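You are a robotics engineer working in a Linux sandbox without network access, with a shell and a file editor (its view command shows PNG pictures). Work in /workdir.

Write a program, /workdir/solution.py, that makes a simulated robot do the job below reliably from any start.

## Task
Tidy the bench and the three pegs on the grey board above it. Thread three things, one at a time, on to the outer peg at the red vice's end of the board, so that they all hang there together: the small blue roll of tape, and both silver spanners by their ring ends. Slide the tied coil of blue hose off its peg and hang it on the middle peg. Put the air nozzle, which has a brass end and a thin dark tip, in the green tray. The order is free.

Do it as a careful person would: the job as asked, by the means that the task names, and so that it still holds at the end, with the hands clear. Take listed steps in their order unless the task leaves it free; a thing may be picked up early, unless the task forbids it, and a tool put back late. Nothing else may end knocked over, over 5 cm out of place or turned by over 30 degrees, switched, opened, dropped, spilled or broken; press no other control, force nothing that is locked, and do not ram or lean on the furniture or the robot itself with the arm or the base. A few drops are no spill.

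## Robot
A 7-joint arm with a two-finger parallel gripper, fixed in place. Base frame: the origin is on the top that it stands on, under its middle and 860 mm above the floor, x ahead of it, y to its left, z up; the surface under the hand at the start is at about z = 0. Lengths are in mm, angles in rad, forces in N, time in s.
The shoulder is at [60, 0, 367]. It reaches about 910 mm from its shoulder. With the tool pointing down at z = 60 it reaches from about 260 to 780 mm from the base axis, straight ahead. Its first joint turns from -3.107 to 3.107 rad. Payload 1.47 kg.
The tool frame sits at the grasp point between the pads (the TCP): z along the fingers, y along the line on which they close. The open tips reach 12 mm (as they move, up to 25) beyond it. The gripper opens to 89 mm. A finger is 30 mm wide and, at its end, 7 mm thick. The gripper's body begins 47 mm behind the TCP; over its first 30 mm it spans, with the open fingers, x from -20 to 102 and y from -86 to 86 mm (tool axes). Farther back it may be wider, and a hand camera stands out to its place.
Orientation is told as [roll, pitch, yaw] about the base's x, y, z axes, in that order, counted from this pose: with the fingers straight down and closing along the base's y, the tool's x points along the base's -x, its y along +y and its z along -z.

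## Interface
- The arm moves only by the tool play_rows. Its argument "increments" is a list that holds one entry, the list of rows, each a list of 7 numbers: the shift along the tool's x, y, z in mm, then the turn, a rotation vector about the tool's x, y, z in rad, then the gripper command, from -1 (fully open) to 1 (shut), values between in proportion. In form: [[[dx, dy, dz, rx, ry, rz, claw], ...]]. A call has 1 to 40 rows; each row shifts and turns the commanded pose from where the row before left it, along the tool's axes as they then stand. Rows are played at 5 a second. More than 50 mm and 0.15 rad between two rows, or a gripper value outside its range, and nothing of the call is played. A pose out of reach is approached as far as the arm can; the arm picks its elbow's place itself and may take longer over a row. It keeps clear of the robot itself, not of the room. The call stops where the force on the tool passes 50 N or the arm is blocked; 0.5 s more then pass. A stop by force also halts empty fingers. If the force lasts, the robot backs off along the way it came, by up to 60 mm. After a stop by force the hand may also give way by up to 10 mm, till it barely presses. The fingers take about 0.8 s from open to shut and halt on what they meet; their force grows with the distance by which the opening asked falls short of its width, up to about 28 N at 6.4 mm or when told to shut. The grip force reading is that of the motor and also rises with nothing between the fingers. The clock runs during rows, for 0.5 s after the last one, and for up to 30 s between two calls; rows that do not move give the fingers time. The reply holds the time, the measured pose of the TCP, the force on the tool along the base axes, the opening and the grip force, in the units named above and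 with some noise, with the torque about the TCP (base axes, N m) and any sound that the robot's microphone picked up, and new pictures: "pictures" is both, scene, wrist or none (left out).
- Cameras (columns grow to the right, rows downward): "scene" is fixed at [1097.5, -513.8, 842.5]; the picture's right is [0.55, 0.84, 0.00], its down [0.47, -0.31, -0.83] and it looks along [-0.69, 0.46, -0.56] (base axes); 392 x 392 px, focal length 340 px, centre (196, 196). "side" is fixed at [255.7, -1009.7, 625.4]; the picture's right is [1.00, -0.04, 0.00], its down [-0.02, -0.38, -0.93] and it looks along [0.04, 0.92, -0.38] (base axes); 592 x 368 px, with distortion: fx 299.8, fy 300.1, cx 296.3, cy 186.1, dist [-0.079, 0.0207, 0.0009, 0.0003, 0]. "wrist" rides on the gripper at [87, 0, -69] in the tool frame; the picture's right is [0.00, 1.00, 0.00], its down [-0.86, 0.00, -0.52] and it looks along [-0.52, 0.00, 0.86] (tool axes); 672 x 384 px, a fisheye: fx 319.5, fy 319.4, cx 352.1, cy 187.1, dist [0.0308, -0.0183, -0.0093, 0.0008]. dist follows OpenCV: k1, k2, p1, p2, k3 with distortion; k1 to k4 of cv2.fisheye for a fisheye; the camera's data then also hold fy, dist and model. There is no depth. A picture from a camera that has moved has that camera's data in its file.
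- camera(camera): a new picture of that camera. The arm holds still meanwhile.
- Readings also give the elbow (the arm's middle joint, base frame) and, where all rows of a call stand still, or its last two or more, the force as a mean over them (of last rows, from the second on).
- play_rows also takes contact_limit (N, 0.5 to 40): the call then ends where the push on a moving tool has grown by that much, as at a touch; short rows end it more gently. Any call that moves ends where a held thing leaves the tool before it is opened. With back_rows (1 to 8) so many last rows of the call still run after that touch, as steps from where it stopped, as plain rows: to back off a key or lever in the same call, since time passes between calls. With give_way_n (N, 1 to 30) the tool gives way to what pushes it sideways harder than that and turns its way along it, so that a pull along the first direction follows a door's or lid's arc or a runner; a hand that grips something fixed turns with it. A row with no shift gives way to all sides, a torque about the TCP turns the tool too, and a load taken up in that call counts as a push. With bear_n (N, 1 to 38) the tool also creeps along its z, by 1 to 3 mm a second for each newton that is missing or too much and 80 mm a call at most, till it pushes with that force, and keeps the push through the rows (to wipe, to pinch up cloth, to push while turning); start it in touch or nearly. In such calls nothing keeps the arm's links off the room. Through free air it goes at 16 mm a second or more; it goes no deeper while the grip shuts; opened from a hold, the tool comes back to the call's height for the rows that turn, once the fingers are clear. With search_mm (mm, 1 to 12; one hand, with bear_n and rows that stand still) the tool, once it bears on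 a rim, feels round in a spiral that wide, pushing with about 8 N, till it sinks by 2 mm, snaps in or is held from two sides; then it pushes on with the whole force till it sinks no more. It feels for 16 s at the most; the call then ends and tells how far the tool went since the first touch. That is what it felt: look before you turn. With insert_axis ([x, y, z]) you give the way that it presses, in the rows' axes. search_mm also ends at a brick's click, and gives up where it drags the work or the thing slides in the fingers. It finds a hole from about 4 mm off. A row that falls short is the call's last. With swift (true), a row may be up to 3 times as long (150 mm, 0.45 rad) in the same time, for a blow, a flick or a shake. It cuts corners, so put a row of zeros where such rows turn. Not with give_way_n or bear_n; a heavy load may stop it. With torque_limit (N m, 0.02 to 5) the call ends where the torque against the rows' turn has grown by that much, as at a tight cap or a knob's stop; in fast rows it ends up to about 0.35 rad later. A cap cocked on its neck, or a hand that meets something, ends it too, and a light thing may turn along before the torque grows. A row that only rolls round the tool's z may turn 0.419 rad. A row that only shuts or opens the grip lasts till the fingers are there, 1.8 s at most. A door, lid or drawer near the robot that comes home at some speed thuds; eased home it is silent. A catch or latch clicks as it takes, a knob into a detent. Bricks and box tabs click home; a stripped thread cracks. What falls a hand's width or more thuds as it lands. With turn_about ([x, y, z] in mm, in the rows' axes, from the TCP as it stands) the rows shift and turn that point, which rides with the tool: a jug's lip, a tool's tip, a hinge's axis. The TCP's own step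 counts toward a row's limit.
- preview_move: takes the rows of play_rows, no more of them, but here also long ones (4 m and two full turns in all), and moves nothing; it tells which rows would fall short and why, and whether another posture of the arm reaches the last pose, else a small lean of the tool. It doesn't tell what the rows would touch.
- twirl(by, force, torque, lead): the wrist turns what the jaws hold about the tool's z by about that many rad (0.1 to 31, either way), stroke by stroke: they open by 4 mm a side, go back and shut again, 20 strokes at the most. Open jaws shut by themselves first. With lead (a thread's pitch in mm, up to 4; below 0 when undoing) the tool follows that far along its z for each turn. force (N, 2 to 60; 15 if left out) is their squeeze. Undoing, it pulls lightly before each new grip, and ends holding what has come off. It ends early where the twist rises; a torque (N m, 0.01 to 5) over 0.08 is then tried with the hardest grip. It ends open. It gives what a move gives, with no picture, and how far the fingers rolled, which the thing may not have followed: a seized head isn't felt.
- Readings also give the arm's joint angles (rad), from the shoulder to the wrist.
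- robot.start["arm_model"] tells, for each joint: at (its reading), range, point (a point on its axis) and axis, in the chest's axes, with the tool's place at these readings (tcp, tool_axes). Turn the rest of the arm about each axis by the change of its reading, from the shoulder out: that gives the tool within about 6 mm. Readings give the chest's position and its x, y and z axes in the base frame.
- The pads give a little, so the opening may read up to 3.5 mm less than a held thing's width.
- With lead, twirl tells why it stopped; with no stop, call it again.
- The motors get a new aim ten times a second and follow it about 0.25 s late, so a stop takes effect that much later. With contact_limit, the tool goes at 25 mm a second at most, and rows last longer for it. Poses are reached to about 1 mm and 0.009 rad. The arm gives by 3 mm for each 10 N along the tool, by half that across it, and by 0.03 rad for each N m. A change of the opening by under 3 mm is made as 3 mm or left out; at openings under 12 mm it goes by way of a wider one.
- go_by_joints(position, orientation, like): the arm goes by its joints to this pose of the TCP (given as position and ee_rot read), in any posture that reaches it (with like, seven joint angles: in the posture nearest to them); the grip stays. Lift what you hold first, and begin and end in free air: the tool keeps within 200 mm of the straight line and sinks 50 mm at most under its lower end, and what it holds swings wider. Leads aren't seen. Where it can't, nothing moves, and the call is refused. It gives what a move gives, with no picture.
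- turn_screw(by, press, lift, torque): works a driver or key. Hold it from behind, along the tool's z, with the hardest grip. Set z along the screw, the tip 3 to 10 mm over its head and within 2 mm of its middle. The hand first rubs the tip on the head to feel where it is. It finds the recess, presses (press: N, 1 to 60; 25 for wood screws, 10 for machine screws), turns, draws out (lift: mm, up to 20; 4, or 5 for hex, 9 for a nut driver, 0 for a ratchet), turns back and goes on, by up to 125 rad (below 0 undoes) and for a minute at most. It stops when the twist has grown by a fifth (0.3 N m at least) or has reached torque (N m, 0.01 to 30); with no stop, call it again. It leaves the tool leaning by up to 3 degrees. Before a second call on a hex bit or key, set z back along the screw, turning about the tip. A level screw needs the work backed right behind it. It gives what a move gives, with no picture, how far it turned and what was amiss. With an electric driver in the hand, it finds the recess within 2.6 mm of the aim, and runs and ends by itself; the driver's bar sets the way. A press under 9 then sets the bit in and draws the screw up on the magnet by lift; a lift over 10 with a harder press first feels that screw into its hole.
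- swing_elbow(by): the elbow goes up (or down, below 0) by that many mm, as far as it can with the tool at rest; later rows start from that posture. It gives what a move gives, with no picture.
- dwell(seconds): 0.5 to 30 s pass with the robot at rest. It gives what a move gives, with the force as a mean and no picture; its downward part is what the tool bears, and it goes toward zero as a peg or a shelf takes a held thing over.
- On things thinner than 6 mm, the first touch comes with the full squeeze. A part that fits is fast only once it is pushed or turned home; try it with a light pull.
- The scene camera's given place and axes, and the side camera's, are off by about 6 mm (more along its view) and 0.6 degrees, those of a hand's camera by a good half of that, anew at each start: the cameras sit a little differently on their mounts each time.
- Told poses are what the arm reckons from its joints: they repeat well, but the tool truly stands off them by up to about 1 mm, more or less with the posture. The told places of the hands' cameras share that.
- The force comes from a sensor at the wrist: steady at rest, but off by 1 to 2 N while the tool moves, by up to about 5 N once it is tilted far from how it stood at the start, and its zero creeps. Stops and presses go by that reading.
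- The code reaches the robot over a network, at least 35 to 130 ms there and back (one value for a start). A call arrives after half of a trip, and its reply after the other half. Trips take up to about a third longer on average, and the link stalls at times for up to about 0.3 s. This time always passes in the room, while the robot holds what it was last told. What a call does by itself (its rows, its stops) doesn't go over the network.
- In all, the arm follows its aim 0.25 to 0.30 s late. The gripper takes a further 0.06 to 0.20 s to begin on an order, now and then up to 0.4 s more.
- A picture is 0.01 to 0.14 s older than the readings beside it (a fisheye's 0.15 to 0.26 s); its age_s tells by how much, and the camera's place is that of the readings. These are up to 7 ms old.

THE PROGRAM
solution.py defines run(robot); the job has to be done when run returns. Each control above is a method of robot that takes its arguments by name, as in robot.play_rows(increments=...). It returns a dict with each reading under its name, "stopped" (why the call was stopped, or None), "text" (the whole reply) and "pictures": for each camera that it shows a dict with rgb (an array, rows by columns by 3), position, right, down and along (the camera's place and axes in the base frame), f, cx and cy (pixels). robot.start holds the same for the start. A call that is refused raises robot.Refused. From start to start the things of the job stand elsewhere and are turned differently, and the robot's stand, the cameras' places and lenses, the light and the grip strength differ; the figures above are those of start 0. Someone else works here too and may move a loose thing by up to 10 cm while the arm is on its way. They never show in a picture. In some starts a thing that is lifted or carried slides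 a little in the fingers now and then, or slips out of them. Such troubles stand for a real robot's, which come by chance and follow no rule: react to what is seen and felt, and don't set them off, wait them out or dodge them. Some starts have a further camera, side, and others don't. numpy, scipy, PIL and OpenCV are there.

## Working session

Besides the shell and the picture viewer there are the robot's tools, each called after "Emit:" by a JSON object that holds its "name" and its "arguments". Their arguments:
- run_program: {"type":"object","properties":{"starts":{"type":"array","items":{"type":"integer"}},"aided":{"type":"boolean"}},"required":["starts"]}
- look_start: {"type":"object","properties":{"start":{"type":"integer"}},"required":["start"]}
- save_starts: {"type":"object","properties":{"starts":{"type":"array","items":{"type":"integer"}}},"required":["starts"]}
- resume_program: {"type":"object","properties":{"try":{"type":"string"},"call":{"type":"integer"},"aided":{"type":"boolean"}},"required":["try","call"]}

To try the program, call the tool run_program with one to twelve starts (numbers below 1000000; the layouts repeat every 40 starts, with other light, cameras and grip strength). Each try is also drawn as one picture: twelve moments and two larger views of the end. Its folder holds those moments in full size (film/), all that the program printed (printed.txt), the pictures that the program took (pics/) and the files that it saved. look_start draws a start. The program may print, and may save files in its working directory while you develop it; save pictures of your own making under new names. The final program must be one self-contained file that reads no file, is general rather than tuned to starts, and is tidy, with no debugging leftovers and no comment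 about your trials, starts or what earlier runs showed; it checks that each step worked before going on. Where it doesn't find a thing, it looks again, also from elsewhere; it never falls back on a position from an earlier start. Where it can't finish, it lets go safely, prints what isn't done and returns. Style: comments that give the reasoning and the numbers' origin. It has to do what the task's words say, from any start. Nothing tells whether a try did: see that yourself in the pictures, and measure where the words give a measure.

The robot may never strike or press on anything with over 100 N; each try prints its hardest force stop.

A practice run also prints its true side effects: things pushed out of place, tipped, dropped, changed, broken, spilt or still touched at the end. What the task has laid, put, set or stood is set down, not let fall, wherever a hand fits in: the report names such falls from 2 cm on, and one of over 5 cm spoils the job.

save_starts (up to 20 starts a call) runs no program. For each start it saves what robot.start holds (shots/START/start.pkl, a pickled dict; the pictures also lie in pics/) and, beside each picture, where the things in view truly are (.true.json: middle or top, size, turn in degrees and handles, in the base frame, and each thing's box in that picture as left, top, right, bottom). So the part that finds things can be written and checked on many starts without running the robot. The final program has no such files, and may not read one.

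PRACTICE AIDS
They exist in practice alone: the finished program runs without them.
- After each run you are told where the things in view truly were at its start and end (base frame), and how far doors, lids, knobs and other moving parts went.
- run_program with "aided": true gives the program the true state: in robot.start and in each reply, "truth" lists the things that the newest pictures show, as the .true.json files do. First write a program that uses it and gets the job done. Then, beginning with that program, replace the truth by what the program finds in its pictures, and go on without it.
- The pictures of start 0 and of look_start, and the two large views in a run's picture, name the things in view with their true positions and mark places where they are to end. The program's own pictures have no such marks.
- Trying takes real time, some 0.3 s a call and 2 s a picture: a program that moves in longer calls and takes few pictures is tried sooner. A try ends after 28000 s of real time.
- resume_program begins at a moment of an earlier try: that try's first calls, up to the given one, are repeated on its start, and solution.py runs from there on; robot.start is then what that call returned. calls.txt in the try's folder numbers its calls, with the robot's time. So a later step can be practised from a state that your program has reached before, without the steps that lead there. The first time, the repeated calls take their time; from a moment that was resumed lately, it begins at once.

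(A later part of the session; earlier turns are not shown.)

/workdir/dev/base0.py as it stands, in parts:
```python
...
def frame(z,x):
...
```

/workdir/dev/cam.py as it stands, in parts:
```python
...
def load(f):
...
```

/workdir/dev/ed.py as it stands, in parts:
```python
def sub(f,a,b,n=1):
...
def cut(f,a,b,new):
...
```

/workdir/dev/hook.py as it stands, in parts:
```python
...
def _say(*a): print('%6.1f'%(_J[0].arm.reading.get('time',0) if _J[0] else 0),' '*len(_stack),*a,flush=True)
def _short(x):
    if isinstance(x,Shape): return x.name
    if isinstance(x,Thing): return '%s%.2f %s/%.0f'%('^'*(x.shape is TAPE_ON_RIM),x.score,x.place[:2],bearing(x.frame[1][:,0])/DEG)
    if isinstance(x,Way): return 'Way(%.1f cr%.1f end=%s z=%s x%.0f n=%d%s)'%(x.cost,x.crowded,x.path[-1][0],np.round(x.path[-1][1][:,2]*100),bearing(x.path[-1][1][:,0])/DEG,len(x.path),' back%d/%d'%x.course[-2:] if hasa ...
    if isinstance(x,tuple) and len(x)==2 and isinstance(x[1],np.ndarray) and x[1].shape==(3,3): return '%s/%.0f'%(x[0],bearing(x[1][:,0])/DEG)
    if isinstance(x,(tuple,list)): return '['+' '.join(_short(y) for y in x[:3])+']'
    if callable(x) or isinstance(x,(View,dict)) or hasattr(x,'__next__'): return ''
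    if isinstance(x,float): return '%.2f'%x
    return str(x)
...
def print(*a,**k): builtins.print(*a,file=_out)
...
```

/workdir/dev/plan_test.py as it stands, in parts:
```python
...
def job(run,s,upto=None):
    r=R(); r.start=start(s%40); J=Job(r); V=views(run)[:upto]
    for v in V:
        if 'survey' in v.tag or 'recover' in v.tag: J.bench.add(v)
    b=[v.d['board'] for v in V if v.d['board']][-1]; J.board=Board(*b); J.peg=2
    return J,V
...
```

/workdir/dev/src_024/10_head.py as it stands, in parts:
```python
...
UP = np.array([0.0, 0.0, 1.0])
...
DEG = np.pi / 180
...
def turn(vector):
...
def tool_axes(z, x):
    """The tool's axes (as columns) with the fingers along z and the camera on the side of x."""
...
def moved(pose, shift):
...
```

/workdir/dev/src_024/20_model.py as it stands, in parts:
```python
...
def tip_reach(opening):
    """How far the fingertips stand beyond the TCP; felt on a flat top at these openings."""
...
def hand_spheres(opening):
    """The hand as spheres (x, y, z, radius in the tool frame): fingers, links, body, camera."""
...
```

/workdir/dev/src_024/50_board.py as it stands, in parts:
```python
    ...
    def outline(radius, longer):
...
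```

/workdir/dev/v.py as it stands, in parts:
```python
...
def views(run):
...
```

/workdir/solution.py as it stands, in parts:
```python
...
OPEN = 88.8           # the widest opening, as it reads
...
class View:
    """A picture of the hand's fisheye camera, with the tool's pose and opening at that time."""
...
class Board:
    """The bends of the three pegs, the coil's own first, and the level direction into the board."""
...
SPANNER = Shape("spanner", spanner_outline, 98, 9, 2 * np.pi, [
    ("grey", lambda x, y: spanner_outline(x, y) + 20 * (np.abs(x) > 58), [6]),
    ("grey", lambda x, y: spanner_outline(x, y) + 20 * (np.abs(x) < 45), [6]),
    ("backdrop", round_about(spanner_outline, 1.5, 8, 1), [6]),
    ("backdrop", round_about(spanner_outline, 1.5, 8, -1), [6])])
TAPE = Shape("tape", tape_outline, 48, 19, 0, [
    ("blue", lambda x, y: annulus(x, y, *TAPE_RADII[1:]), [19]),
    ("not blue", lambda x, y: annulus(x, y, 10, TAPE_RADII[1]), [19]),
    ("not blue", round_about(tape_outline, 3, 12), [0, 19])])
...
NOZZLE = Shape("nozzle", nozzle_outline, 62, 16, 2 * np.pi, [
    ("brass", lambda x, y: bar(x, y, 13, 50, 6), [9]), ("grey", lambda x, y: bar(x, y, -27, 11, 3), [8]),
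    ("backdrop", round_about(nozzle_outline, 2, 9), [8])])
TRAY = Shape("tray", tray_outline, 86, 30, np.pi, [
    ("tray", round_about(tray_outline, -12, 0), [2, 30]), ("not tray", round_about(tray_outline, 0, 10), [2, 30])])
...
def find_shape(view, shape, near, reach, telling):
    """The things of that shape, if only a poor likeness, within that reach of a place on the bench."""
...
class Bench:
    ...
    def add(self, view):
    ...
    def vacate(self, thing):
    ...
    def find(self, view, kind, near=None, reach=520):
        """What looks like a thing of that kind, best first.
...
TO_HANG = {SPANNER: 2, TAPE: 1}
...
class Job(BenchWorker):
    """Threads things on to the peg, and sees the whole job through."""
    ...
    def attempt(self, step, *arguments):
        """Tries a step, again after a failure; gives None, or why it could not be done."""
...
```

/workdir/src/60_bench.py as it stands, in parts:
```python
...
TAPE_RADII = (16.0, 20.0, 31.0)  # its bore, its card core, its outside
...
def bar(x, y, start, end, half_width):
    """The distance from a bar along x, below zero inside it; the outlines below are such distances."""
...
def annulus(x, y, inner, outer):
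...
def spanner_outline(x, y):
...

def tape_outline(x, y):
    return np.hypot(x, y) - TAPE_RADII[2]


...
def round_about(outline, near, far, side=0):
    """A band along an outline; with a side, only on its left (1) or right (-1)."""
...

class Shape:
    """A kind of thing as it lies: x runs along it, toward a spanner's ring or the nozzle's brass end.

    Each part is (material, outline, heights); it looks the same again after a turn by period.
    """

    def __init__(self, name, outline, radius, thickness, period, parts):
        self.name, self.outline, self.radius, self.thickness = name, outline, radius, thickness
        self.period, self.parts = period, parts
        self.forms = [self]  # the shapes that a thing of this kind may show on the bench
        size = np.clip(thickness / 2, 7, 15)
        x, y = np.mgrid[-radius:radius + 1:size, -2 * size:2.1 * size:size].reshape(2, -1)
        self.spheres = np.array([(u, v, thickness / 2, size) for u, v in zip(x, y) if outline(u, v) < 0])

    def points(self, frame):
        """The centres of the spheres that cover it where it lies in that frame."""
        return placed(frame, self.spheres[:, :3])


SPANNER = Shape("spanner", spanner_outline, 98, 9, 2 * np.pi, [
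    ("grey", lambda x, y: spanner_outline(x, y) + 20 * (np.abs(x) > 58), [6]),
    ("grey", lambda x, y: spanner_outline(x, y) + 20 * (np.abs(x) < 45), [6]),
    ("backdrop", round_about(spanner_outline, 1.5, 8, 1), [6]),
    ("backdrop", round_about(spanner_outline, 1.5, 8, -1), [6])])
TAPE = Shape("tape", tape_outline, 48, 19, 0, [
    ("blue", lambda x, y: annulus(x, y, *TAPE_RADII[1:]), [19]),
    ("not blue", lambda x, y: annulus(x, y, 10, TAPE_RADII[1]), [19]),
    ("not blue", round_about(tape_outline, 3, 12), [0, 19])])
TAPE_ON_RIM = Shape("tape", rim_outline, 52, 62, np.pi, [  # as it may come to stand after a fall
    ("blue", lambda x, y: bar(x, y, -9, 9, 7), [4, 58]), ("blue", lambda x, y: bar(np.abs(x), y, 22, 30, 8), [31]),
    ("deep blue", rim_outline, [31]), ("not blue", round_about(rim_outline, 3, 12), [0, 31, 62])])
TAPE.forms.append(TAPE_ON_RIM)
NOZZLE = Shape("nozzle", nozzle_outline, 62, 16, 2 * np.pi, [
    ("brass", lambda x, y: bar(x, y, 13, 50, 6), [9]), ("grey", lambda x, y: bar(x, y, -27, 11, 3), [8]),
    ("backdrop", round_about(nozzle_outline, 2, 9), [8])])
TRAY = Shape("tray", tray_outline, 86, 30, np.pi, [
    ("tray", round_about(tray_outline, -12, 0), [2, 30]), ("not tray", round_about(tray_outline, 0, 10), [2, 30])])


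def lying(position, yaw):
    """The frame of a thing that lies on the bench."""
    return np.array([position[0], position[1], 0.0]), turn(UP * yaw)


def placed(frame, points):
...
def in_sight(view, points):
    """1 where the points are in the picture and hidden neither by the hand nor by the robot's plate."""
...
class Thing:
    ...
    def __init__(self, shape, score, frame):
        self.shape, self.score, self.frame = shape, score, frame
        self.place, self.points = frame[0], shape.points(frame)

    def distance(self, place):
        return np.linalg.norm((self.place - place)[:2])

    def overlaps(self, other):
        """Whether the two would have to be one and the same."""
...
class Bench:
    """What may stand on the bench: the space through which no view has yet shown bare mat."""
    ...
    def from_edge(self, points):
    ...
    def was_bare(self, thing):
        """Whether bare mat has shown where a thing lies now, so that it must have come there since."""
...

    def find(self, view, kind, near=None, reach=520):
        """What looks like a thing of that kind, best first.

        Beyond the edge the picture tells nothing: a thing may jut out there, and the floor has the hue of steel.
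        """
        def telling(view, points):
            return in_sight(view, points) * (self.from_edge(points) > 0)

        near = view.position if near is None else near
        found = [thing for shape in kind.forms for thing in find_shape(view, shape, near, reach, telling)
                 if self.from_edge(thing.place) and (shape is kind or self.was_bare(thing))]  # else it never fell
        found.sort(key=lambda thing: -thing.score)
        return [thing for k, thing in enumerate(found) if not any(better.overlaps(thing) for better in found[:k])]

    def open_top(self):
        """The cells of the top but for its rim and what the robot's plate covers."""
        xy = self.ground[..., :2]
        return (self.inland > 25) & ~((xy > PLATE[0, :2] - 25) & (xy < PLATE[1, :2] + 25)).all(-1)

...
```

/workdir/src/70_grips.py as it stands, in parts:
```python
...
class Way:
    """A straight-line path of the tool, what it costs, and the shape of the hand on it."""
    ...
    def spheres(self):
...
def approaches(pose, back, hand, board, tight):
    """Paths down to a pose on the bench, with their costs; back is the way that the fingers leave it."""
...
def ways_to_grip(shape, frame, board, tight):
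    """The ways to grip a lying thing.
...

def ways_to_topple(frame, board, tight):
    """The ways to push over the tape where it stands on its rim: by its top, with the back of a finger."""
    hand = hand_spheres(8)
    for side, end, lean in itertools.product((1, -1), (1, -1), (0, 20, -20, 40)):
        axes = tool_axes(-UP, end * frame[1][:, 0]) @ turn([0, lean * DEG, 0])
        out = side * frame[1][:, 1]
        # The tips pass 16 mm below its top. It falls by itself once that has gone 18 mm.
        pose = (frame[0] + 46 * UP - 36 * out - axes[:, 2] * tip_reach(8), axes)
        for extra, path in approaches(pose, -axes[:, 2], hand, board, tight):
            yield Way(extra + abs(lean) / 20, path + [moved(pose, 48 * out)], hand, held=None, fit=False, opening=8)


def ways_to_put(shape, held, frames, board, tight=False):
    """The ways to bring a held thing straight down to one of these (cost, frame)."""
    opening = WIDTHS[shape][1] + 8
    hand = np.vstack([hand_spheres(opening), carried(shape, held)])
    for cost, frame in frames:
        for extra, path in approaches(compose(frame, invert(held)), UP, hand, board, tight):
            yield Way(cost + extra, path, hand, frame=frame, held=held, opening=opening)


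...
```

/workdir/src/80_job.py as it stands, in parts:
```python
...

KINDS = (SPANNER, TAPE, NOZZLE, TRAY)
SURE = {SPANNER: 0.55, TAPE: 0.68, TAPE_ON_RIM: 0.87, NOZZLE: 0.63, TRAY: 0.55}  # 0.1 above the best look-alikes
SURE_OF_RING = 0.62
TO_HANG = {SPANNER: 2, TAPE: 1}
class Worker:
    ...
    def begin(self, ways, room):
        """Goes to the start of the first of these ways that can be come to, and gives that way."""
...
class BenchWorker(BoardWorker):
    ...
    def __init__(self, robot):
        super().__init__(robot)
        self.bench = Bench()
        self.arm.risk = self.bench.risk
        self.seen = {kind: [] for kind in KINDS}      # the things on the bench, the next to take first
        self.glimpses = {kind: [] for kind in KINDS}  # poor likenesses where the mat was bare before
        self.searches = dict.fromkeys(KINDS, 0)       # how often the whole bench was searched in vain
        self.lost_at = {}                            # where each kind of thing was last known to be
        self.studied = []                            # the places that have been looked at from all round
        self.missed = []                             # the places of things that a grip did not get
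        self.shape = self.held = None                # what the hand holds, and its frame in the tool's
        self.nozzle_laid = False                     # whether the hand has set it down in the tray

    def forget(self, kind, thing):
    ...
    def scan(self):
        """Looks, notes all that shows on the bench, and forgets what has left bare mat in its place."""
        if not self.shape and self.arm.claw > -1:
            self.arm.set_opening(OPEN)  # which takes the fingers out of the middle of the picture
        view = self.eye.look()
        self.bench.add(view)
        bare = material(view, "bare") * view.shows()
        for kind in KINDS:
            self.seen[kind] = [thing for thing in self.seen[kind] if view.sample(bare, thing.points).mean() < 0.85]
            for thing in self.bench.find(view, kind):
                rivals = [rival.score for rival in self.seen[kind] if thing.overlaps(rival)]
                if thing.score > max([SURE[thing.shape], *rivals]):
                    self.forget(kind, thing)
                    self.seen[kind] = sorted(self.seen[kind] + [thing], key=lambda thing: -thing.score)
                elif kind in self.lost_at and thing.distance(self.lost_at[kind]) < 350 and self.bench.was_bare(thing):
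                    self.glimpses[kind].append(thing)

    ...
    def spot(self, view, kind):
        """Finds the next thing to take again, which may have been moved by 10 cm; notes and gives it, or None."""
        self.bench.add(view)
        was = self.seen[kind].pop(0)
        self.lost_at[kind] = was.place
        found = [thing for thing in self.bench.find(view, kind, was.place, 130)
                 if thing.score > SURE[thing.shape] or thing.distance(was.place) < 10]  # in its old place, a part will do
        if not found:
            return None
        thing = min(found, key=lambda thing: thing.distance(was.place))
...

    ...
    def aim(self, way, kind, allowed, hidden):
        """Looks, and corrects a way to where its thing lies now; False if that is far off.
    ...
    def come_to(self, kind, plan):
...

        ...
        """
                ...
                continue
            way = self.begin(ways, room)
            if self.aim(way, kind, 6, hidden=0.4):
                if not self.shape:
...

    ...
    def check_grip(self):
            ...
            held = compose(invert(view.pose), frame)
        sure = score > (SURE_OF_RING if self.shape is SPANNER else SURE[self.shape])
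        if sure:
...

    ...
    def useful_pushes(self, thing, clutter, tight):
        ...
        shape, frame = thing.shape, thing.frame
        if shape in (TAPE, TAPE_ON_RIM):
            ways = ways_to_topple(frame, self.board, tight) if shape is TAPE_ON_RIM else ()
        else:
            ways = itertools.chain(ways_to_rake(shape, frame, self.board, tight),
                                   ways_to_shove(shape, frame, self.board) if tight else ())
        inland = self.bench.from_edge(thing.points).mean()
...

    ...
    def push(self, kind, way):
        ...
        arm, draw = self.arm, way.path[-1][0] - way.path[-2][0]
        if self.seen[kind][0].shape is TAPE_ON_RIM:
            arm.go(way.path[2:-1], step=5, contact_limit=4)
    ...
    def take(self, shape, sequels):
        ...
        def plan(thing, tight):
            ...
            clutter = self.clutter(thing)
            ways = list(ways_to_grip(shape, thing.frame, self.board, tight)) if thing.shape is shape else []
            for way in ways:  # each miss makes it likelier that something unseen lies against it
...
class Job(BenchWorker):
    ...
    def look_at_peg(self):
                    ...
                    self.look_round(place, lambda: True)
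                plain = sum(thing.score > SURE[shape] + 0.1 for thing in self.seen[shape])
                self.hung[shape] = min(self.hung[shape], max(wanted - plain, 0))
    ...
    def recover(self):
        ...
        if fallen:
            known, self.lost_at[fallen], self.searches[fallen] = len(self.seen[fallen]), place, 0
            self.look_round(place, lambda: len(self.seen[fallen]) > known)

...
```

```bash
cd /workdir; cat > dev/resume.py <<'E'

# ---- RESUME SHIM
def _resume(robot):
    import glob,re
    now=robot.start['time']; TRY,N=CASES[min(CASES,key=lambda t:abs(t-now))]
    V=[v for v in pickle.load(open(f'/workdir/runs/{TRY}/views.pkl','rb')) if v['time']<=now+0.01]
    class P:
        start=pickle.load(open(f'/workdir/shots/{N}/start.pkl','rb'))
        def __getattr__(self,k): return getattr(robot,k)
    J=Job(P()); J.arm.reading=robot.start; J.eye.mount=V[-1]['mount']; J.board=Board(*V[-1]['board']); J.peg=2
    J.arm.claw=float(np.clip(1-2*J.arm.opening/OPEN,-1,1))
    for a,v in zip(V,V[1:]+[None]):
        view=View(v['picture'],v['pose'],v['opening'],v['mount'],v['gains'])
        if v['held'] is None and not v['tag'].startswith(('find_board','move_coil')) and v['tag']!='hang':
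            J.bench.add(view)
            if v['tag']=='survey':
                for t in J.bench.find(view,TRAY):
                    if t.score>max([0.55]+[o.score for o in J.seen[TRAY]]): J.seen[TRAY]=[t]
            if a['tag'].endswith('take') and v is not None: pass
        if v and v['held'] is not None and a['held'] is None and a['tag'].endswith('take'):
            pass
    for a,b in zip(V,V[1:]):
        if a['held'] is None and b['held'] is not None:
            view=View(a['picture'],a['pose'],a['opening'],a['mount'],a['gains'])
            c=[t for k in (SPANNER,TAPE,NOZZLE) for t in find_shape(view,k,b['pose'][0],90,in_sight)]
            if c: J.bench.vacate(max(c,key=lambda t:t.score))
    SCRIPT(J,N)
_run=_resume
E
cat > dev/case.py <<'E'
CASES={756.4:('024_start62',62),717.8:('024_start46',46),807.0:('024_start72',72)}
def SCRIPT(J,N):
    kind,hung,at={62:(TAPE,2,[491,302,286]),46:(TAPE,2,[360,-76,213]),72:(SPANNER,1,[469,451,485])}[N]
    J.hung[SPANNER]=hung; J.lost_at[kind]=np.array(at,float)
    r=J.attempt(J.hang,kind,TO_HANG[kind]); _say('RESULT',r)
    if r: print('Not done',r)
E
cat src/*.py dev/hook.py dev/resume.py dev/case.py > solution.py; python3 -m py_compile solution.py
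```

```text
(no output)
```

Emit:
{"name": "resume_program", "arguments": {"try": "024_start62", "call": 431}}

```text
start 62: the program ran to its end; ended at 756 s after 0 calls; force stops 0; side effects: none; picture: runs/029_start62/film.png
truly, at the start (base frame, mm): insulating tape middle [323.0, 6.0, 10.0], turned 166.0 degrees; right peg top [470.0, 580.0, 463.0], turned 0.0 degrees; spanner middle [221.0, 107.0, 4.0], turned 175.0 degrees; spanner middle [386.0, 184.0, 4.0], turned 94.0 degrees; tied hose coil middle [150.0, 582.0, 405.0], turned 0.0 degrees; middle peg top [310.0, 580.0, 463.0], turned 0.0 degrees; brass air nozzle middle [564.0, 490.0, 7.0], turned 164.0 degrees; green pass tray middle [585.0, -24.0, 15.0], turned -145.0 degrees
truly, at the end (base frame, mm): insulating tape middle [261.0, 105.0, 31.0], turned -129.0 degrees; right peg top [470.0, 580.0, 463.0], turned 0.0 degrees; spanner middle [470.0, 588.0, 380.0], turned -71.0 degrees; spanner middle [471.0, 602.0, 380.0], turned -63.0 degrees; tied hose coil middle [311.0, 592.0, 405.0], turned 0.0 degrees; middle peg top [310.0, 580.0, 463.0], turned 0.0 degrees; brass air nozzle middle [588.0, -19.0, 11.0], turned 79.0 degrees; green pass tray middle [585.0, -24.0, 15.0], turned -145.0 degrees; gauge plunger middle [340.0, 350.0, 125.0], slid to -0.0 (shut 0.0, open 40.0); throttle knob middle [110.0, 385.0, 41.0], turned to 90.0 degrees (shut -90.0, open 90.0); steel setting disc middle [216.0, 250.0, 5.0], turned 0.0 degrees; test cylinder rod middle [94.0, 460.0, 40.0], slid to 0.0 (shut 0.0, open 60.0); hand valve lever middle [13.0, 387.0, 94.0], turned to -20.0 degrees (shut -20.0, open 20.0); flat screwdriver middle [50.0, 290.0, 15.0], turned 3.0 degrees
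truly, parts that move: gauge plunger slides from 0 (shut) to 40 (open) mm: -0 at the start, -0 to -0 on the way, -0 at the end; hand valve lever turns from -20 (shut) to 20 (open) degrees: -20 at the start, -20 to -20 on the way, -20 at the end; vice jaw slides from 0 (shut) to 80 (open) mm: -0 at the start, -0 to -0 on the way, -0 at the end; red air valve lever turns from 90 (shut) to 0 (open) degrees: 0 at the start, 0 to 0 on the way, 0 at the end; test cylinder rod slides from 0 (shut) to 60 (open) mm: 0 at the start, 0 to 0 on the way, 0 at the end; throttle knob turns from -90 (shut) to 90 (open) degrees: 90 at the start, 90 to 90 on the way, 90 at the end; vice screw bar turns from 0 (shut) to 200 (open) degrees: -0 at the start, -0 to -0 on the way, -0 at the end
CRASH Traceback (most recent call last):
 756.4  END views 0 cpu 8
```

```bash
cd /workdir; cat runs/029_start62/log.txt
```

```text
CRASH Traceback (most recent call last):
  File "solution.py", line 2055, in run
    try: _run(robot)
         ~~~~^^^^^^^
  File "solution.py", line 2074, in _resume
    view=View(v['picture'],v['pose'],v['opening'],v['mount'],v['gains'])
              ~^^^^^^^^^^^
TypeError: 'NoneType' object is not subscriptable

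 756.4  END views 0 cpu 8
```

```bash
cd /workdir; python3 - <<'E'
s=open('dev/resume.py').read()
s=s.replace("    for a,v in zip(V,V[1:]+[None]):\n","    for v in V:\n")
i=s.index("            if a['tag'].endswith('take') and v is not None"); j=s.index("    for a,b in zip(V,V[1:]):")
open('dev/resume.py','w').write(s[:i]+s[j:])
E
cat src/*.py dev/hook.py dev/resume.py dev/case.py > solution.py; python3 -m py_compile solution.py
```

```text
(no output)
```

Emit:
{"name": "resume_program", "arguments": {"try": "024_start62", "call": 431}}

```text
start 62: the program ran to its end; ended at 905 s after 72 calls; force stops 0; side effects: none; picture: runs/030_start62/film.png
truly, at the start (base frame, mm): insulating tape middle [323.0, 6.0, 10.0], turned 166.0 degrees; right peg top [470.0, 580.0, 463.0], turned 0.0 degrees; spanner middle [221.0, 107.0, 4.0], turned 175.0 degrees; spanner middle [386.0, 184.0, 4.0], turned 94.0 degrees; tied hose coil middle [150.0, 582.0, 405.0], turned 0.0 degrees; middle peg top [310.0, 580.0, 463.0], turned 0.0 degrees; brass air nozzle middle [564.0, 490.0, 7.0], turned 164.0 degrees; green pass tray middle [585.0, -24.0, 15.0], turned -145.0 degrees
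truly, at the end (base frame, mm): insulating tape middle [470.0, 571.0, 446.0], turned -179.0 degrees; right peg top [470.0, 580.0, 463.0], turned 0.0 degrees; spanner middle [470.0, 588.0, 380.0], turned -71.0 degrees; spanner middle [471.0, 602.0, 380.0], turned -63.0 degrees; tied hose coil middle [311.0, 592.0, 405.0], turned 0.0 degrees; middle peg top [310.0, 580.0, 463.0], turned 0.0 degrees; brass air nozzle middle [588.0, -19.0, 11.0], turned 79.0 degrees; green pass tray middle [585.0, -24.0, 15.0], turned -145.0 degrees; gauge plunger middle [340.0, 350.0, 125.0], slid to -0.0 (shut 0.0, open 40.0); throttle knob middle [110.0, 385.0, 41.0], turned to 90.0 degrees (shut -90.0, open 90.0); test cylinder rod middle [94.0, 460.0, 40.0], slid to 0.0 (shut 0.0, open 60.0)
truly, parts that move: gauge plunger slides from 0 (shut) to 40 (open) mm: -0 at the start, -0 to -0 on the way, -0 at the end; throttle knob turns from -90 (shut) to 90 (open) degrees: 90 at the start, 90 to 90 on the way, 90 at the end; test cylinder rod slides from 0 (shut) to 60 (open) mm: 0 at the start, 0 to 0 on the way, 0 at the end; hand valve lever turns from -20 (shut) to 20 (open) degrees: -20 at the start, -20 to -20 on the way, -20 at the end; vice jaw slides from 0 (shut) to 80 (open) mm: -0 at the start, -0 to -0 on the way, -0 at the end; vice screw bar turns from 0 (shut) to 200 (open) degrees: -0 at the start, -0 to -0 on the way, -0 at the end
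 904.5  END views 10 cpu 26
```

Emit:
{"name": "resume_program", "arguments": {"try": "024_start46", "call": 390}}

```text
start 46: the program ran to its end; ended at 883 s after 81 calls; force stops 0; side effects: none; picture: runs/031_start46/film.png
truly, at the start (base frame, mm): insulating tape middle [358.0, -75.0, 10.0], turned 67.0 degrees; right peg top [470.0, 580.0, 463.0], turned 0.0 degrees; spanner middle [284.0, 76.0, 4.0], turned 156.0 degrees; spanner middle [506.0, 209.0, 4.0], turned -117.0 degrees; tied hose coil middle [150.0, 582.0, 405.0], turned 0.0 degrees; middle peg top [310.0, 580.0, 463.0], turned 0.0 degrees; brass air nozzle middle [337.0, 198.0, 7.0], turned 122.0 degrees; green pass tray middle [569.0, 24.0, 15.0], turned -99.0 degrees
truly, at the end (base frame, mm): insulating tape middle [470.0, 571.0, 446.0], turned 179.0 degrees; right peg top [470.0, 580.0, 463.0], turned 0.0 degrees; spanner middle [471.0, 587.0, 380.0], turned -53.0 degrees; spanner middle [471.0, 601.0, 380.0], turned -51.0 degrees; tied hose coil middle [309.0, 597.0, 405.0], turned 0.0 degrees; middle peg top [310.0, 580.0, 463.0], turned 0.0 degrees; brass air nozzle middle [573.0, 25.0, 11.0], turned 123.0 degrees; green pass tray middle [569.0, 24.0, 15.0], turned -99.0 degrees; gauge plunger middle [340.0, 350.0, 125.0], slid to -0.0 (shut 0.0, open 40.0)
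truly, parts that move: gauge plunger slides from 0 (shut) to 40 (open) mm: -0 at the start, -0 to -0 on the way, -0 at the end; hand valve lever turns from -20 (shut) to 20 (open) degrees: -20 at the start, -20 to -20 on the way, -20 at the end; vice jaw slides from 0 (shut) to 80 (open) mm: -0 at the start, -0 to -0 on the way, -0 at the end; red air valve lever turns from 90 (shut) to 0 (open) degrees: 0 at the start, 0 to 0 on the way, 0 at the end; test cylinder rod slides from 0 (shut) to 60 (open) mm: 0 at the start, 0 to 0 on the way, 0 at the end; throttle knob turns from -90 (shut) to 90 (open) degrees: 90 at the start, 90 to 90 on the way, 90 at the end; blue release sleeve slides from 0 (shut) to 5 (open) mm: -0 at the start, -0 to -0 on the way, -0 at the end; vice screw bar turns from 0 (shut) to 200 (open) degrees: -0 at the start, -0 to -0 on the way, -0 at the end
 883.2  END views 9 cpu 25
```

Emit:
{"name": "resume_program", "arguments": {"try": "024_start72", "call": 451}}

```text
start 72: the program ran to its end; ended at 1655 s after 425 calls; force stops 0; side effects: none; picture: runs/032_start72/film.png
truly, at the start (base frame, mm): insulating tape middle [337.0, -67.0, 10.0], turned -126.0 degrees; right peg top [470.0, 580.0, 463.0], turned 0.0 degrees; spanner middle [219.0, 145.0, 4.0], turned 27.0 degrees; spanner middle [469.0, 156.0, 4.0], turned 50.0 degrees; tied hose coil middle [150.0, 582.0, 405.0], turned 0.0 degrees; middle peg top [310.0, 580.0, 463.0], turned 0.0 degrees; brass air nozzle middle [564.0, 320.0, 7.0], turned 78.0 degrees; green pass tray middle [508.0, -15.0, 15.0], turned -39.0 degrees
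truly, at the end (base frame, mm): insulating tape middle [337.0, -67.0, 10.0], turned -126.0 degrees; right peg top [470.0, 580.0, 463.0], turned 0.0 degrees; spanner middle [502.0, 568.0, 12.0], turned -160.0 degrees; spanner middle [471.0, 592.0, 380.0], turned -59.0 degrees; tied hose coil middle [309.0, 590.0, 405.0], turned -7.0 degrees; middle peg top [310.0, 580.0, 463.0], turned 0.0 degrees; brass air nozzle middle [506.0, -13.0, 11.0], turned -81.0 degrees; green pass tray middle [508.0, -15.0, 15.0], turned -39.0 degrees; hand valve lever middle [13.0, 387.0, 94.0], turned to -20.0 degrees (shut -20.0, open 20.0); test cylinder rod middle [94.0, 460.0, 40.0], slid to 0.0 (shut 0.0, open 60.0); throttle knob middle [110.0, 385.0, 41.0], turned to 90.0 degrees (shut -90.0, open 90.0); red air valve lever middle [-150.0, 512.0, 195.0], turned to 0.0 degrees (shut 90.0, open 0.0); gauge plunger middle [340.0, 350.0, 125.0], slid to -0.0 (shut 0.0, open 40.0); air hose coupler middle [-95.0, 380.0, 61.0], turned 0.0 degrees; blue release sleeve middle [-95.0, 380.0, 58.0], slid to -0.0 (shut 0.0, open 5.0); flat screwdriver middle [50.0, 290.0, 15.0], turned 3.0 degrees
truly, parts that move: gauge plunger slides from 0 (shut) to 40 (open) mm: -0 at the start, -0 to -0 on the way, -0 at the end; hand valve lever turns from -20 (shut) to 20 (open) degrees: -20 at the start, -20 to -20 on the way, -20 at the end; vice jaw slides from 0 (shut) to 80 (open) mm: -0 at the start, -0 to -0 on the way, -0 at the end; throttle knob turns from -90 (shut) to 90 (open) degrees: 90 at the start, 90 to 90 on the way, 90 at the end; test cylinder rod slides from 0 (shut) to 60 (open) mm: 0 at the start, 0 to 0 on the way, 0 at the end; red air valve lever turns from 90 (shut) to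 0 (open) degrees: 0 at the start, 0 to 0 on the way, 0 at the end; blue release sleeve slides from 0 (shut) to 5 (open) mm: -0 at the start, -0 to -0 on the way, -0 at the end; vice screw bar turns from 0 (shut) to 200 (open) degrees: -0 at the start, -0 to -0 on the way, -0 at the end
1638.4    ! begin() Failed('the arm has no way there')
1641.7    ! begin() Failed('the arm has no way there')
1645.1    ! begin() Failed('the arm has no way there')
1648.4    ! begin() Failed('the arm has no way there')
1651.7    ! begin() Failed('the arm has no way there')
1655.1    ! begin() Failed('the arm has no way there')
Not done the arm has no way there
1655.1  END views 78 cpu 341
```

```bash
cd /workdir; cut -c1-190 runs/032_start72/log.txt | sed 's/  */ /g' | head -90
```

```text
 805.2 > hang(spanner 2)
 805.2 > take(spanner )
 839.0 round [469. 451. 485.] {'spanner': [], 'tape': [], 'nozzle': [], 'tray': ['0.86 [508.7 -13.6]/141']}
 839.0 > survey( 0.00)
 919.4 SWING from [1.36, -0.68, 0.16, 2.44, 0.12, 1.21, -0.11] to [0.75, -0.0, -2.32, 2.07, -0.0, 0.54, 0.0] got [0.46, 0.0, -2.04, 2.08, 0.02, 0.54, -0.02] [ 56.7 -578.7 386.6]
 963.3 seen {'spanner': [], 'tape': ['0.88 [339.1 -66.3]/0'], 'nozzle': ['0.88 [505.6 -10.6]/99'], 'tray': ['0.86 [508.7 -13.6]/141']} vice (np.float64(27776.0), array([724.4, 455.5, 3.
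 963.3 > survey( 0.38)
1117.8 seen {'spanner': ['0.59 [169.3 361.7]/-177'], 'tape': ['0.88 [339.1 -66.3]/0'], 'nozzle': ['0.88 [505.6 -10.6]/99'], 'tray': ['0.86 [508.7 -13.6]/141']} vice (np.float64(29056.0), 
1160.8 round [169.3 361.7 0. ] {'spanner': ['0.59 [169.3 361.7]/-177'], 'tape': ['^0.91 [-122.8 400.8]/142', '0.88 [339.1 -66.3]/0', '^0.87 [ 587.2 -154.4]/-1'], 'nozzle': ['0.88 [505.
1177.1 begin() = Way(5.3 cr2.1 end=[206. 363.4 29.3] z=[-26. -1. -97.] x-177 n=3 unfit) 
1177.9 spot spanner 0.59 [169.3 361.7]/-177 -> None
1204.1 round [169.3 361.7 0. ] {'spanner': [], 'tape': ['^0.91 [-123.2 400.3]/142', '0.88 [339.1 -66.3]/0', '^0.87 [ 587.2 -154.4]/-1'], 'nozzle': ['0.88 [505.6 -10.6]/99'], 'tray': ['
1204.1 > survey( 0.38)
1376.9 seen {'spanner': ['0.57 [170.4 362.3]/-178'], 'tape': ['^0.91 [-123.2 400.3]/142', '0.88 [339.1 -66.3]/0'], 'nozzle': ['0.88 [505.6 -10.6]/99'], 'tray': ['0.86 [508.7 -13.6]/141']
1404.6 begin() = Way(6.0 cr1.5 end=[207.1 363.4 29.3] z=[-26. -1. -97.] x-178 n=3 unfit) 
1405.4 spot spanner 0.57 [170.4 362.3]/-178 -> None
1431.3 round [170.4 362.3 0. ] {'spanner': [], 'tape': ['^0.91 [-122.9 400.6]/143', '^0.88 [ 588.5 -154.5]/-0', '0.88 [339.1 -66.3]/0'], 'nozzle': ['0.88 [505.6 -10.6]/99'], 'tray': ['
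1431.3 > survey( 0.38)
1587.0 seen {'spanner': [], 'tape': ['0.88 [339.1 -66.3]/0'], 'nozzle': ['0.88 [505.6 -10.6]/99'], 'tray': ['0.86 [508.7 -13.6]/141']} vice (np.float64(29056.0), array([733.2, 470.5, 3.
1633.0 round [269.8 650.9 0. ] {'spanner': ['0.33 [269.8 650.9]/-5'], 'tape': ['0.88 [339.1 -66.3]/0'], 'nozzle': ['0.88 [505.6 -10.6]/99'], 'tray': ['0.86 [508.7 -13.6]/141']}
1638.4 ! begin() Failed('the arm has no way there')
1638.4 ! take(spanner ) Failed('the arm has no way there')
1638.4 ! hang(spanner 2) Failed('the arm has no way there')
1638.4 > hang(spanner 2)
1638.4 > take(spanner )
1641.7 ! begin() Failed('the arm has no way there')
1641.7 ! take(spanner ) Failed('the arm has no way there')
1641.7 ! hang(spanner 2) Failed('the arm has no way there')
1641.7 > hang(spanner 2)
1641.7 > take(spanner )
1645.1 ! begin() Failed('the arm has no way there')
1645.1 ! take(spanner ) Failed('the arm has no way there')
1645.1 ! hang(spanner 2) Failed('the arm has no way there')
1645.1 > hang(spanner 2)
1645.1 > take(spanner )
1648.4 ! begin() Failed('the arm has no way there')
1648.4 ! take(spanner ) Failed('the arm has no way there')
1648.4 ! hang(spanner 2) Failed('the arm has no way there')
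1648.4 > hang(spanner 2)
1648.4 > take(spanner )
1651.7 ! begin() Failed('the arm has no way there')
1651.7 ! take(spanner ) Failed('the arm has no way there')
1651.7 ! hang(spanner 2) Failed('the arm has no way there')
1651.7 > hang(spanner 2)
1651.7 > take(spanner )
1655.1 ! begin() Failed('the arm has no way there')
1655.1 ! take(spanner ) Failed('the arm has no way there')
1655.1 ! hang(spanner 2) Failed('the arm has no way there')
1655.1 RESULT the arm has no way there
Not done the arm has no way there
1655.1 END views 78 cpu 341
```

```bash
cd /workdir; cat dev/v.py; python3 dev/v.py 032_start72 2 1 0 1 2
```

```text
exec(open('/workdir/dev/common.py').read())
class Lazy:
    def __init__(s,D): s.D=D
    def __len__(s): return len(s.D)
    def __getitem__(s,i):
        if isinstance(i,slice): return Lazy(s.D[i])
        d=s.D[i]; v=View(d['picture'],d['pose'],d['opening'],d['mount'],d['gains']); v.d=d; v.tag=d['tag']; return v
    def at(s,t): return s[min(range(len(s.D)),key=lambda i:abs(s.D[i]['time']-t))]
def views(run):
    D=pickle.load(open(glob.glob(f'/workdir/runs/{run}/views.pkl')[0],'rb'))
    if 'gains' not in D[0]:
        g=white_balance(D[0]['picture'],D[0]['pose'],D[0]['opening'])
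        for d in D: d['gains']=g
    return Lazy(D)
def label(im,t):
    im=np.ascontiguousarray(np.clip(im,0,255).astype(np.uint8)); cv2.putText(im,t,(4,16),0,0.55,(255,255,0),1); return im
if __name__=='__main__' and sys.argv[0].endswith('/v.py'):
    V=views(sys.argv[1])
    if len(sys.argv)==2: print(' '.join('%d:%s@%.0f'%(i,v.tag.split('/')[-1],v.d['time']) for i,v in enumerate(V)))
    else: save('/workdir/dev/a.png',[label(V[int(i)].rgb*1.2,i+' '+V[int(i)].tag) for i in sys.argv[4:]],int(sys.argv[2]),float(sys.argv[3]))
```

View /workdir/dev/a.png

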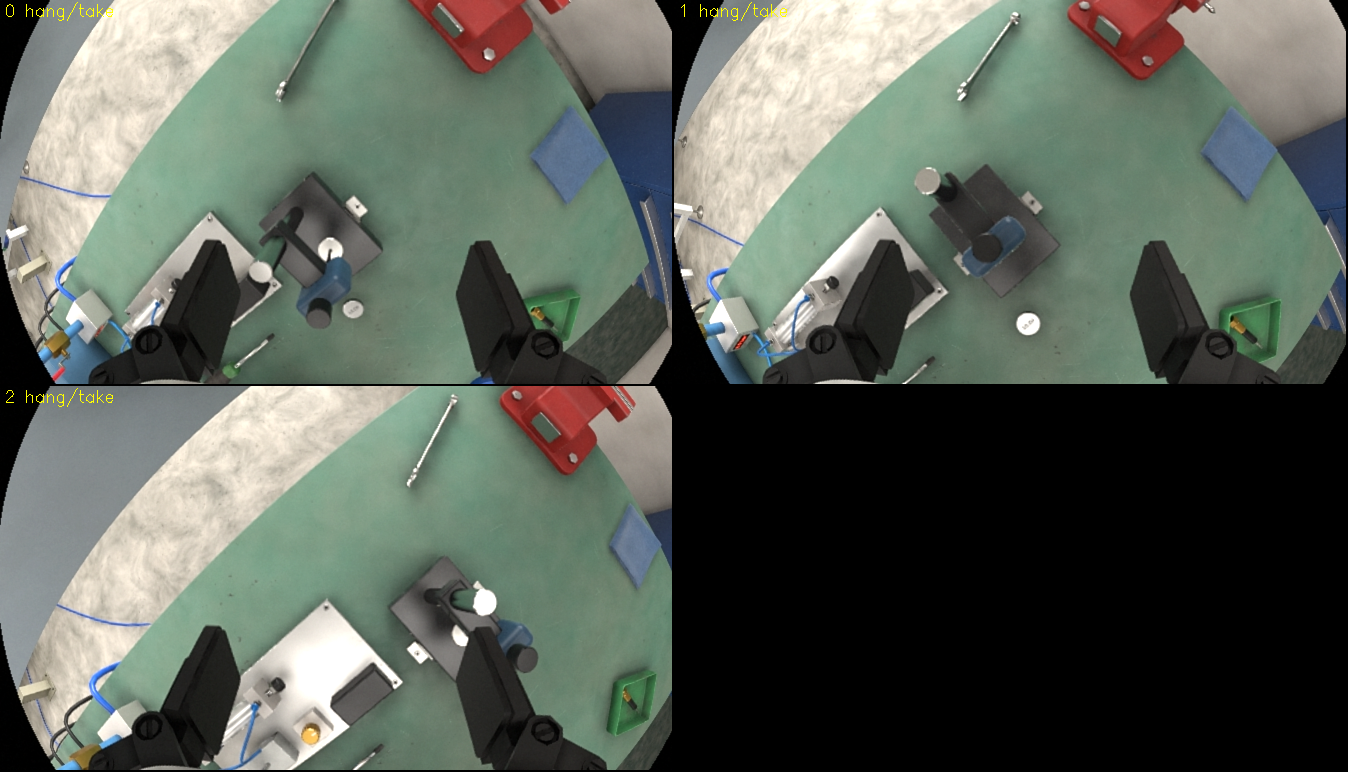

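```bash
cd /workdir; cp -r src dev/src_032; cat > dev/e.py <<'E'
exec(open('/workdir/dev/ed.py').read())
J='src/80_job.py'; G='src/70_grips.py'; B='src/60_bench.py'
sub(B,'''def tape_outline(x, y):''','''def edge_outline(x, y):
    return bar(x, y, -86, 86, 4.5)


def tape_outline(x, y):''')
cut(B,'class Shape:','def lying(','''class Shape:
    """A kind of thing as it lies: x runs along it, toward a spanner's ring or the nozzle's brass end.

    It looks the same again after a turn by period. Each part is (material, outline, heights). A fit of the
    parts is trusted from sure on, which lies about 0.1 above that of the best look-alikes.
    """

    def __init__(self, name, outline, radius, thickness, period, sure, parts, standing=None):
        self.name, self.outline, self.radius, self.thickness = name, outline, radius, thickness
        self.period, self.sure, self.parts = period, sure, parts
        self.standing = standing  # the shape that it shows if it has come to stand on its edge after a fall
        size = np.clip(thickness / 2, 7, 15)
        x, y = np.mgrid[-radius:radius + 1:size, -2 * size:2.1 * size:size].reshape(2, -1)
        self.spheres = np.array([(u, v, thickness / 2, size) for u, v in zip(x, y) if outline(u, v) < 0])

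    def points(self, frame):
        """The centres of the spheres that cover it where it lies in that frame."""
        return placed(frame, self.spheres[:, :3])


SPANNER_ON_EDGE = Shape("spanner", edge_outline, 100, 24, np.pi, 0.6, [
    ("grey", lambda x, y: bar(x, y, -62, 62, 3), [12]), ("grey", lambda x, y: bar(np.abs(x), y, 62, 84, 3), [12]),
    ("backdrop", round_about(edge_outline, 5, 12, 1), [12]), ("backdrop", round_about(edge_outline, 5, 12, -1), [12]),
    ("backdrop", lambda x, y: bar(np.abs(x), y, 93, 99, 5), [12])])
SPANNER = Shape("spanner", spanner_outline, 98, 9, 2 * np.pi, 0.55, [
    ("grey", lambda x, y: spanner_outline(x, y) + 20 * (np.abs(x) > 58), [6]),
    ("grey", lambda x, y: spanner_outline(x, y) + 20 * (np.abs(x) < 45), [6]),
    ("backdrop", round_about(spanner_outline, 1.5, 8, 1), [6]),
    ("backdrop", round_about(spanner_outline, 1.5, 8, -1), [6])], SPANNER_ON_EDGE)
TAPE_ON_RIM = Shape("tape", rim_outline, 52, 62, np.pi, 0.87, [
    ("blue", lambda x, y: bar(x, y, -9, 9, 7), [4, 58]), ("blue", lambda x, y: bar(np.abs(x), y, 22, 30, 8), [31]),
    ("deep blue", rim_outline, [31]), ("not blue", round_about(rim_outline, 3, 12), [0, 31, 62])])
TAPE = Shape("tape", tape_outline, 48, 19, 0, 0.68, [
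    ("blue", lambda x, y: annulus(x, y, *TAPE_RADII[1:]), [19]),
    ("not blue", lambda x, y: annulus(x, y, 10, TAPE_RADII[1]), [19]),
    ("not blue", round_about(tape_outline, 3, 12), [0, 19])], TAPE_ON_RIM)
NOZZLE = Shape("nozzle", nozzle_outline, 62, 16, 2 * np.pi, 0.63, [
    ("brass", lambda x, y: bar(x, y, 13, 50, 6), [9]), ("grey", lambda x, y: bar(x, y, -27, 11, 3), [8]),
    ("backdrop", round_about(nozzle_outline, 2, 9), [8])])
TRAY = Shape("tray", tray_outline, 86, 30, np.pi, 0.55, [
    ("tray", round_about(tray_outline, -12, 0), [2, 30]), ("not tray", round_about(tray_outline, 0, 10), [2, 30])])
KINDS = (SPANNER, TAPE, NOZZLE, TRAY)


''')
sub(B,'''        self.place, self.points = frame[0], shape.points(frame)
''','''        self.place, self.points = frame[0], shape.points(frame)
        self.sure, self.stands = score > shape.sure, shape not in KINDS
        self.rank = score + self.sure * (2 - self.stands)  # to lie flat is by far the likelier
''')
cut(B,'    def find(self, view, kind','    def open_top','''    def find(self, view, kind, fell_at, near=None, reach=520):
        """What looks like a thing of that kind, best first; fell_at is where one has fallen from, or None.

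        Beyond the edge the picture tells nothing: a thing may jut out there, and the floor has the hue of steel.
        """
        def telling(view, points):
            return in_sight(view, points) * (self.from_edge(points) > 0)

        near = view.position if near is None else near
        found = [thing for thing in find_shape(view, kind, near, reach, telling) if self.from_edge(thing.place)]
        if kind.standing and fell_at is not None:  # these plain shapes have many look-alikes, so more is asked
            found += [thing for thing in find_shape(view, kind.standing, near, reach, telling)
                      if thing.distance(fell_at) < 450 and self.from_edge(thing.place) > 35 and self.was_bare(thing)]
        found.sort(key=lambda thing: -thing.rank)
        return [thing for k, thing in enumerate(found) if not any(better.overlaps(thing) for better in found[:k])]

''')
cut(G,'def ways_to_topple','def ways_to_put','''def ways_to_topple(shape, frame, board, tight):
    """The ways to push over a thing that stands on its edge: by its top, with the back of a finger."""
    hand = hand_spheres(8)
    # The tips pass below its top, but above it once it lies. It falls by itself when its top has gone 18 mm.
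    height = max(shape.thickness - 16, 12)
    for side, end, lean in itertools.product((1, -1), (1, -1), (0, 20, -20, 40)):
        axes = tool_axes(-UP, end * frame[1][:, 0]) @ turn([0, lean * DEG, 0])
        out = side * frame[1][:, 1]
        pose = (frame[0] + height * UP - 36 * out - axes[:, 2] * tip_reach(8), axes)
        for extra, path in approaches(pose, -axes[:, 2], hand, board, tight):
            yield Way(extra + abs(lean) / 20, path + [moved(pose, 48 * out)], hand, held=None, fit=False, opening=8)


''')
cut(J,'KINDS = (','SURE_OF_RING','')
sub(J,'''        self.studied = []''','''        self.fell_at = dict.fromkeys(KINDS)          # where one has last slipped out of the fingers
        self.studied = []''')
cut(J,'            for thing in self.bench.find(view, kind):','                elif kind in self.lost_at','''            for thing in self.bench.find(view, kind, self.fell_at[kind]):
                if thing.sure and all(thing.rank > rival.rank for rival in self.seen[kind] if thing.overlaps(rival)):
                    self.forget(kind, thing)
                    self.seen[kind] = sorted(self.seen[kind] + [thing], key=lambda thing: -thing.rank)
''')
cut(J,'        found = [thing for thing in self.bench.find(view, kind, was.place, 130)','        if not found:','''        found = [thing for thing in self.bench.find(view, kind, self.fell_at[kind], was.place, 130)
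                 if thing.sure or thing.distance(was.place) < 10]  # in its old place, a part will do
''')
sub(J,'SURE[self.shape]','self.shape.sure')
sub(J,'SURE[shape] + 0.1','shape.sure + 0.1')
cut(J,'        if shape in (TAPE, TAPE_ON_RIM):','        else:\n            ways = itertools.chain','''        if thing.stands or shape is TAPE:
            ways = ways_to_topple(shape, frame, self.board, tight) if thing.stands else ()
''')
sub(J,'if self.seen[kind][0].shape is TAPE_ON_RIM:','if self.seen[kind][0].stands:')
sub(J,'''ways = list(ways_to_grip(shape, thing.frame, self.board, tight)) if thing.shape is shape else []''','''ways = [] if thing.stands else list(ways_to_grip(shape, thing.frame, self.board, tight))''')
sub(J,'''            known, self.lost_at[fallen], self.searches[fallen] = len(self.seen[fallen]), place, 0
''','''            self.lost_at[fallen] = self.fell_at[fallen] = place
            known, self.searches[fallen] = len(self.seen[fallen]), 0
''')
sub('dev/hook.py',"x.shape is TAPE_ON_RIM","x.stands")
sub('dev/resume.py',"J.bench.find(view,TRAY)","J.bench.find(view,TRAY,None)")
sub('dev/case.py',"J.lost_at[kind]=np","J.lost_at[kind]=J.fell_at[kind]=np")
E
python3 dev/e.py; grep -n "SURE\[\|\.forms" src/*; cat > dev/t.py <<'E'
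exec(open('/workdir/dev/v.py').read())
B=Bench()
for v in views('024_start72'):
    if v.d['time']<780 and v.d['held'] is None and not v.tag.startswith(('find_board','move_coil')) and v.tag!='hang': B.add(v)
for i,v in enumerate(views('032_start72')[:40]):
    B.add(v)
    tel=lambda view,p: in_sight(view,p)*(B.from_edge(p)>0)
    F=[t for s in (SPANNER,SPANNER_ON_EDGE) for t in find_shape(v,s,v.position,520,tel) if B.from_edge(t.place)]
    print(i,'%.0f'%np.linalg.norm(v.position[:2]-[502,568]),' '.join('%s%s%.2f(%d,%d)%s'%('T:'*int(t.distance(np.array([502,568,0]))<30),'^'*t.stands,t.score,*t.place[:2],'b'*int(B.was_bare(t))) for t in F))
E
time python3 dev/t.py
```

```text
0 123 ^0.42(59,290) T:^0.36(504,572)b
1 266 0.32(770,-102)b 0.35(229,432) 0.34(-26,494)b T:^0.64(504,574)b ^0.44(763,-113)b ^0.41(72,290) ^0.33(568,596)b
2 238 T:^0.79(501,569)b ^0.43(72,292) ^0.40(375,2)b ^0.41(558,590)b
3 327 0.36(-70,270) 0.32(-10,497) ^0.43(31,291) ^0.33(-69,270)
4 133 ^0.39(771,-28)b T:^0.36(503,572)b ^0.33(301,434)
5 598 
6 573 0.44(172,364) 0.32(96,40) 0.31(96,-31) 0.34(231,436) ^0.46(157,360) ^0.39(101,49) ^0.40(102,-39)
7 868 0.36(771,133)b ^0.33(769,57)b
8 1008 
9 440 0.40(326,428)b 0.31(467,357)b 0.34(589,121)b T:^0.70(502,569)b ^0.43(48,288) ^0.44(581,129)b
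10 470 0.38(370,434)b 0.33(464,426)b T:^0.47(499,569)b ^0.45(47,291) ^0.39(388,431)b ^0.40(443,429)b
11 1267 
12 1065 0.31(102,-73) ^0.33(439,-20)b ^0.40(64,-90)
13 1014 
14 1201 
15 1335 
16 1116 0.37(151,-95)b 0.34(91,-98)b ^0.37(139,-97)b
17 420 0.37(165,363) 0.31(98,-40) 0.31(98,45) ^0.51(60,291) ^0.37(103,59) ^0.36(103,-46) ^0.35(157,358)
18 354 
19 813 ^0.31(722,250)
20 724 0.34(98,-38) 0.32(98,41) 0.32(470,-159) ^0.40(102,-41) ^0.37(104,50) ^0.35(720,250)
21 980 ^0.36(41,-96)
22 1156 ^0.39(768,-84)b
23 247 T:^0.76(503,570)b ^0.41(35,289)
24 350 0.39(-272,408) 0.31(33,289) ^0.46(35,289) ^0.32(-173,167)b
25 627 0.31(267,651)b 0.31(-149,17)b ^0.53(53,290) ^0.47(-331,402) ^0.35(-555,-111) ^0.31(425,425)b
26 635 0.47(-382,400) 0.40(-323,401) 0.33(49,288) ^0.54(-377,399) ^0.42(47,290) ^0.46(136,296)b ^0.39(-443,403)
27 1326 
28 1110 0.36(-530,-176) 0.32(-556,-106) 0.31(-78,-89) ^0.40(-550,-108) ^0.34(182,-10)b ^0.32(-607,-174)
29 912 0.40(-106,-54) 0.35(-24,649)b ^0.37(-44,210) ^0.33(-94,-50) ^0.31(-68,122)
30 1067 0.31(-563,-117)b ^0.35(-826,121)b ^0.32(-547,-116) ^0.33(-465,477)
31 1295 0.33(-218,-167)b ^0.46(-760,148) ^0.39(-549,-109) ^0.33(-824,70)b ^0.33(-633,-172)b
32 1085 0.59(169,361) 0.46(172,-117)b 0.45(-37,-117)b 0.41(131,-164) ^0.60(156,353) ^0.45(-35,-119)b ^0.42(158,-119)b ^0.32(-389,299)b
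33 390 0.40(-314,411) 0.40(-67,267) ^0.42(-67,268)b ^0.39(504,472)b ^0.36(-325,416) ^0.39(36,289)
34 513 0.37(168,360) 0.32(-62,266) ^0.44(-40,644)b ^0.37(-62,263) ^0.40(45,290)
35 580 0.32(435,651)b 0.33(267,650)b 0.32(395,650)b ^0.57(134,295)b ^0.47(50,290) ^0.41(481,287)b T:^0.56(504,571)b
36 399 0.34(51,651)b 0.32(455,451)b 0.35(335,650)b 0.31(380,439) ^0.43(383,441)b ^0.46(65,289) ^0.31(453,-149)b
37 390 0.38(-314,411) 0.39(-66,267) 0.31(374,441) ^0.43(-66,268)b ^0.36(498,473)b ^0.35(-324,415) ^0.38(35,289)
38 513 0.36(168,360) 0.34(-61,265) ^0.38(-62,263) ^0.45(-41,644)b ^0.41(44,289)
39 579 0.33(268,650)b 0.32(367,649)b 0.31(43,289) 0.30(180,650)b T:^0.57(500,569)b ^0.55(134,295)b ^0.40(481,287)b ^0.46(46,289)
real	2m22.853s
user	2m28.241s
sys	0m1.775s
```

```bash
cd /workdir; cat > dev/e.py <<'E'
exec(open('/workdir/dev/ed.py').read())
J='src/80_job.py'; G='src/70_grips.py'; B='src/60_bench.py'
sub(B,'np.pi, 0.6, [','np.pi, 0.62, [')
sub(J,'''            way = self.begin(ways, room)
            if self.aim(way, kind, 6''','''            if not ways:  # it may be a look-alike; if not, the next search finds it again
                self.forget(kind, thing)
            way = self.begin(ways, room)
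            if self.aim(way, kind, 6''')
E
python3 dev/e.py; cat src/*.py dev/hook.py dev/resume.py dev/case.py > solution.py; python3 -m py_compile solution.py
```

```text
(no output)
```

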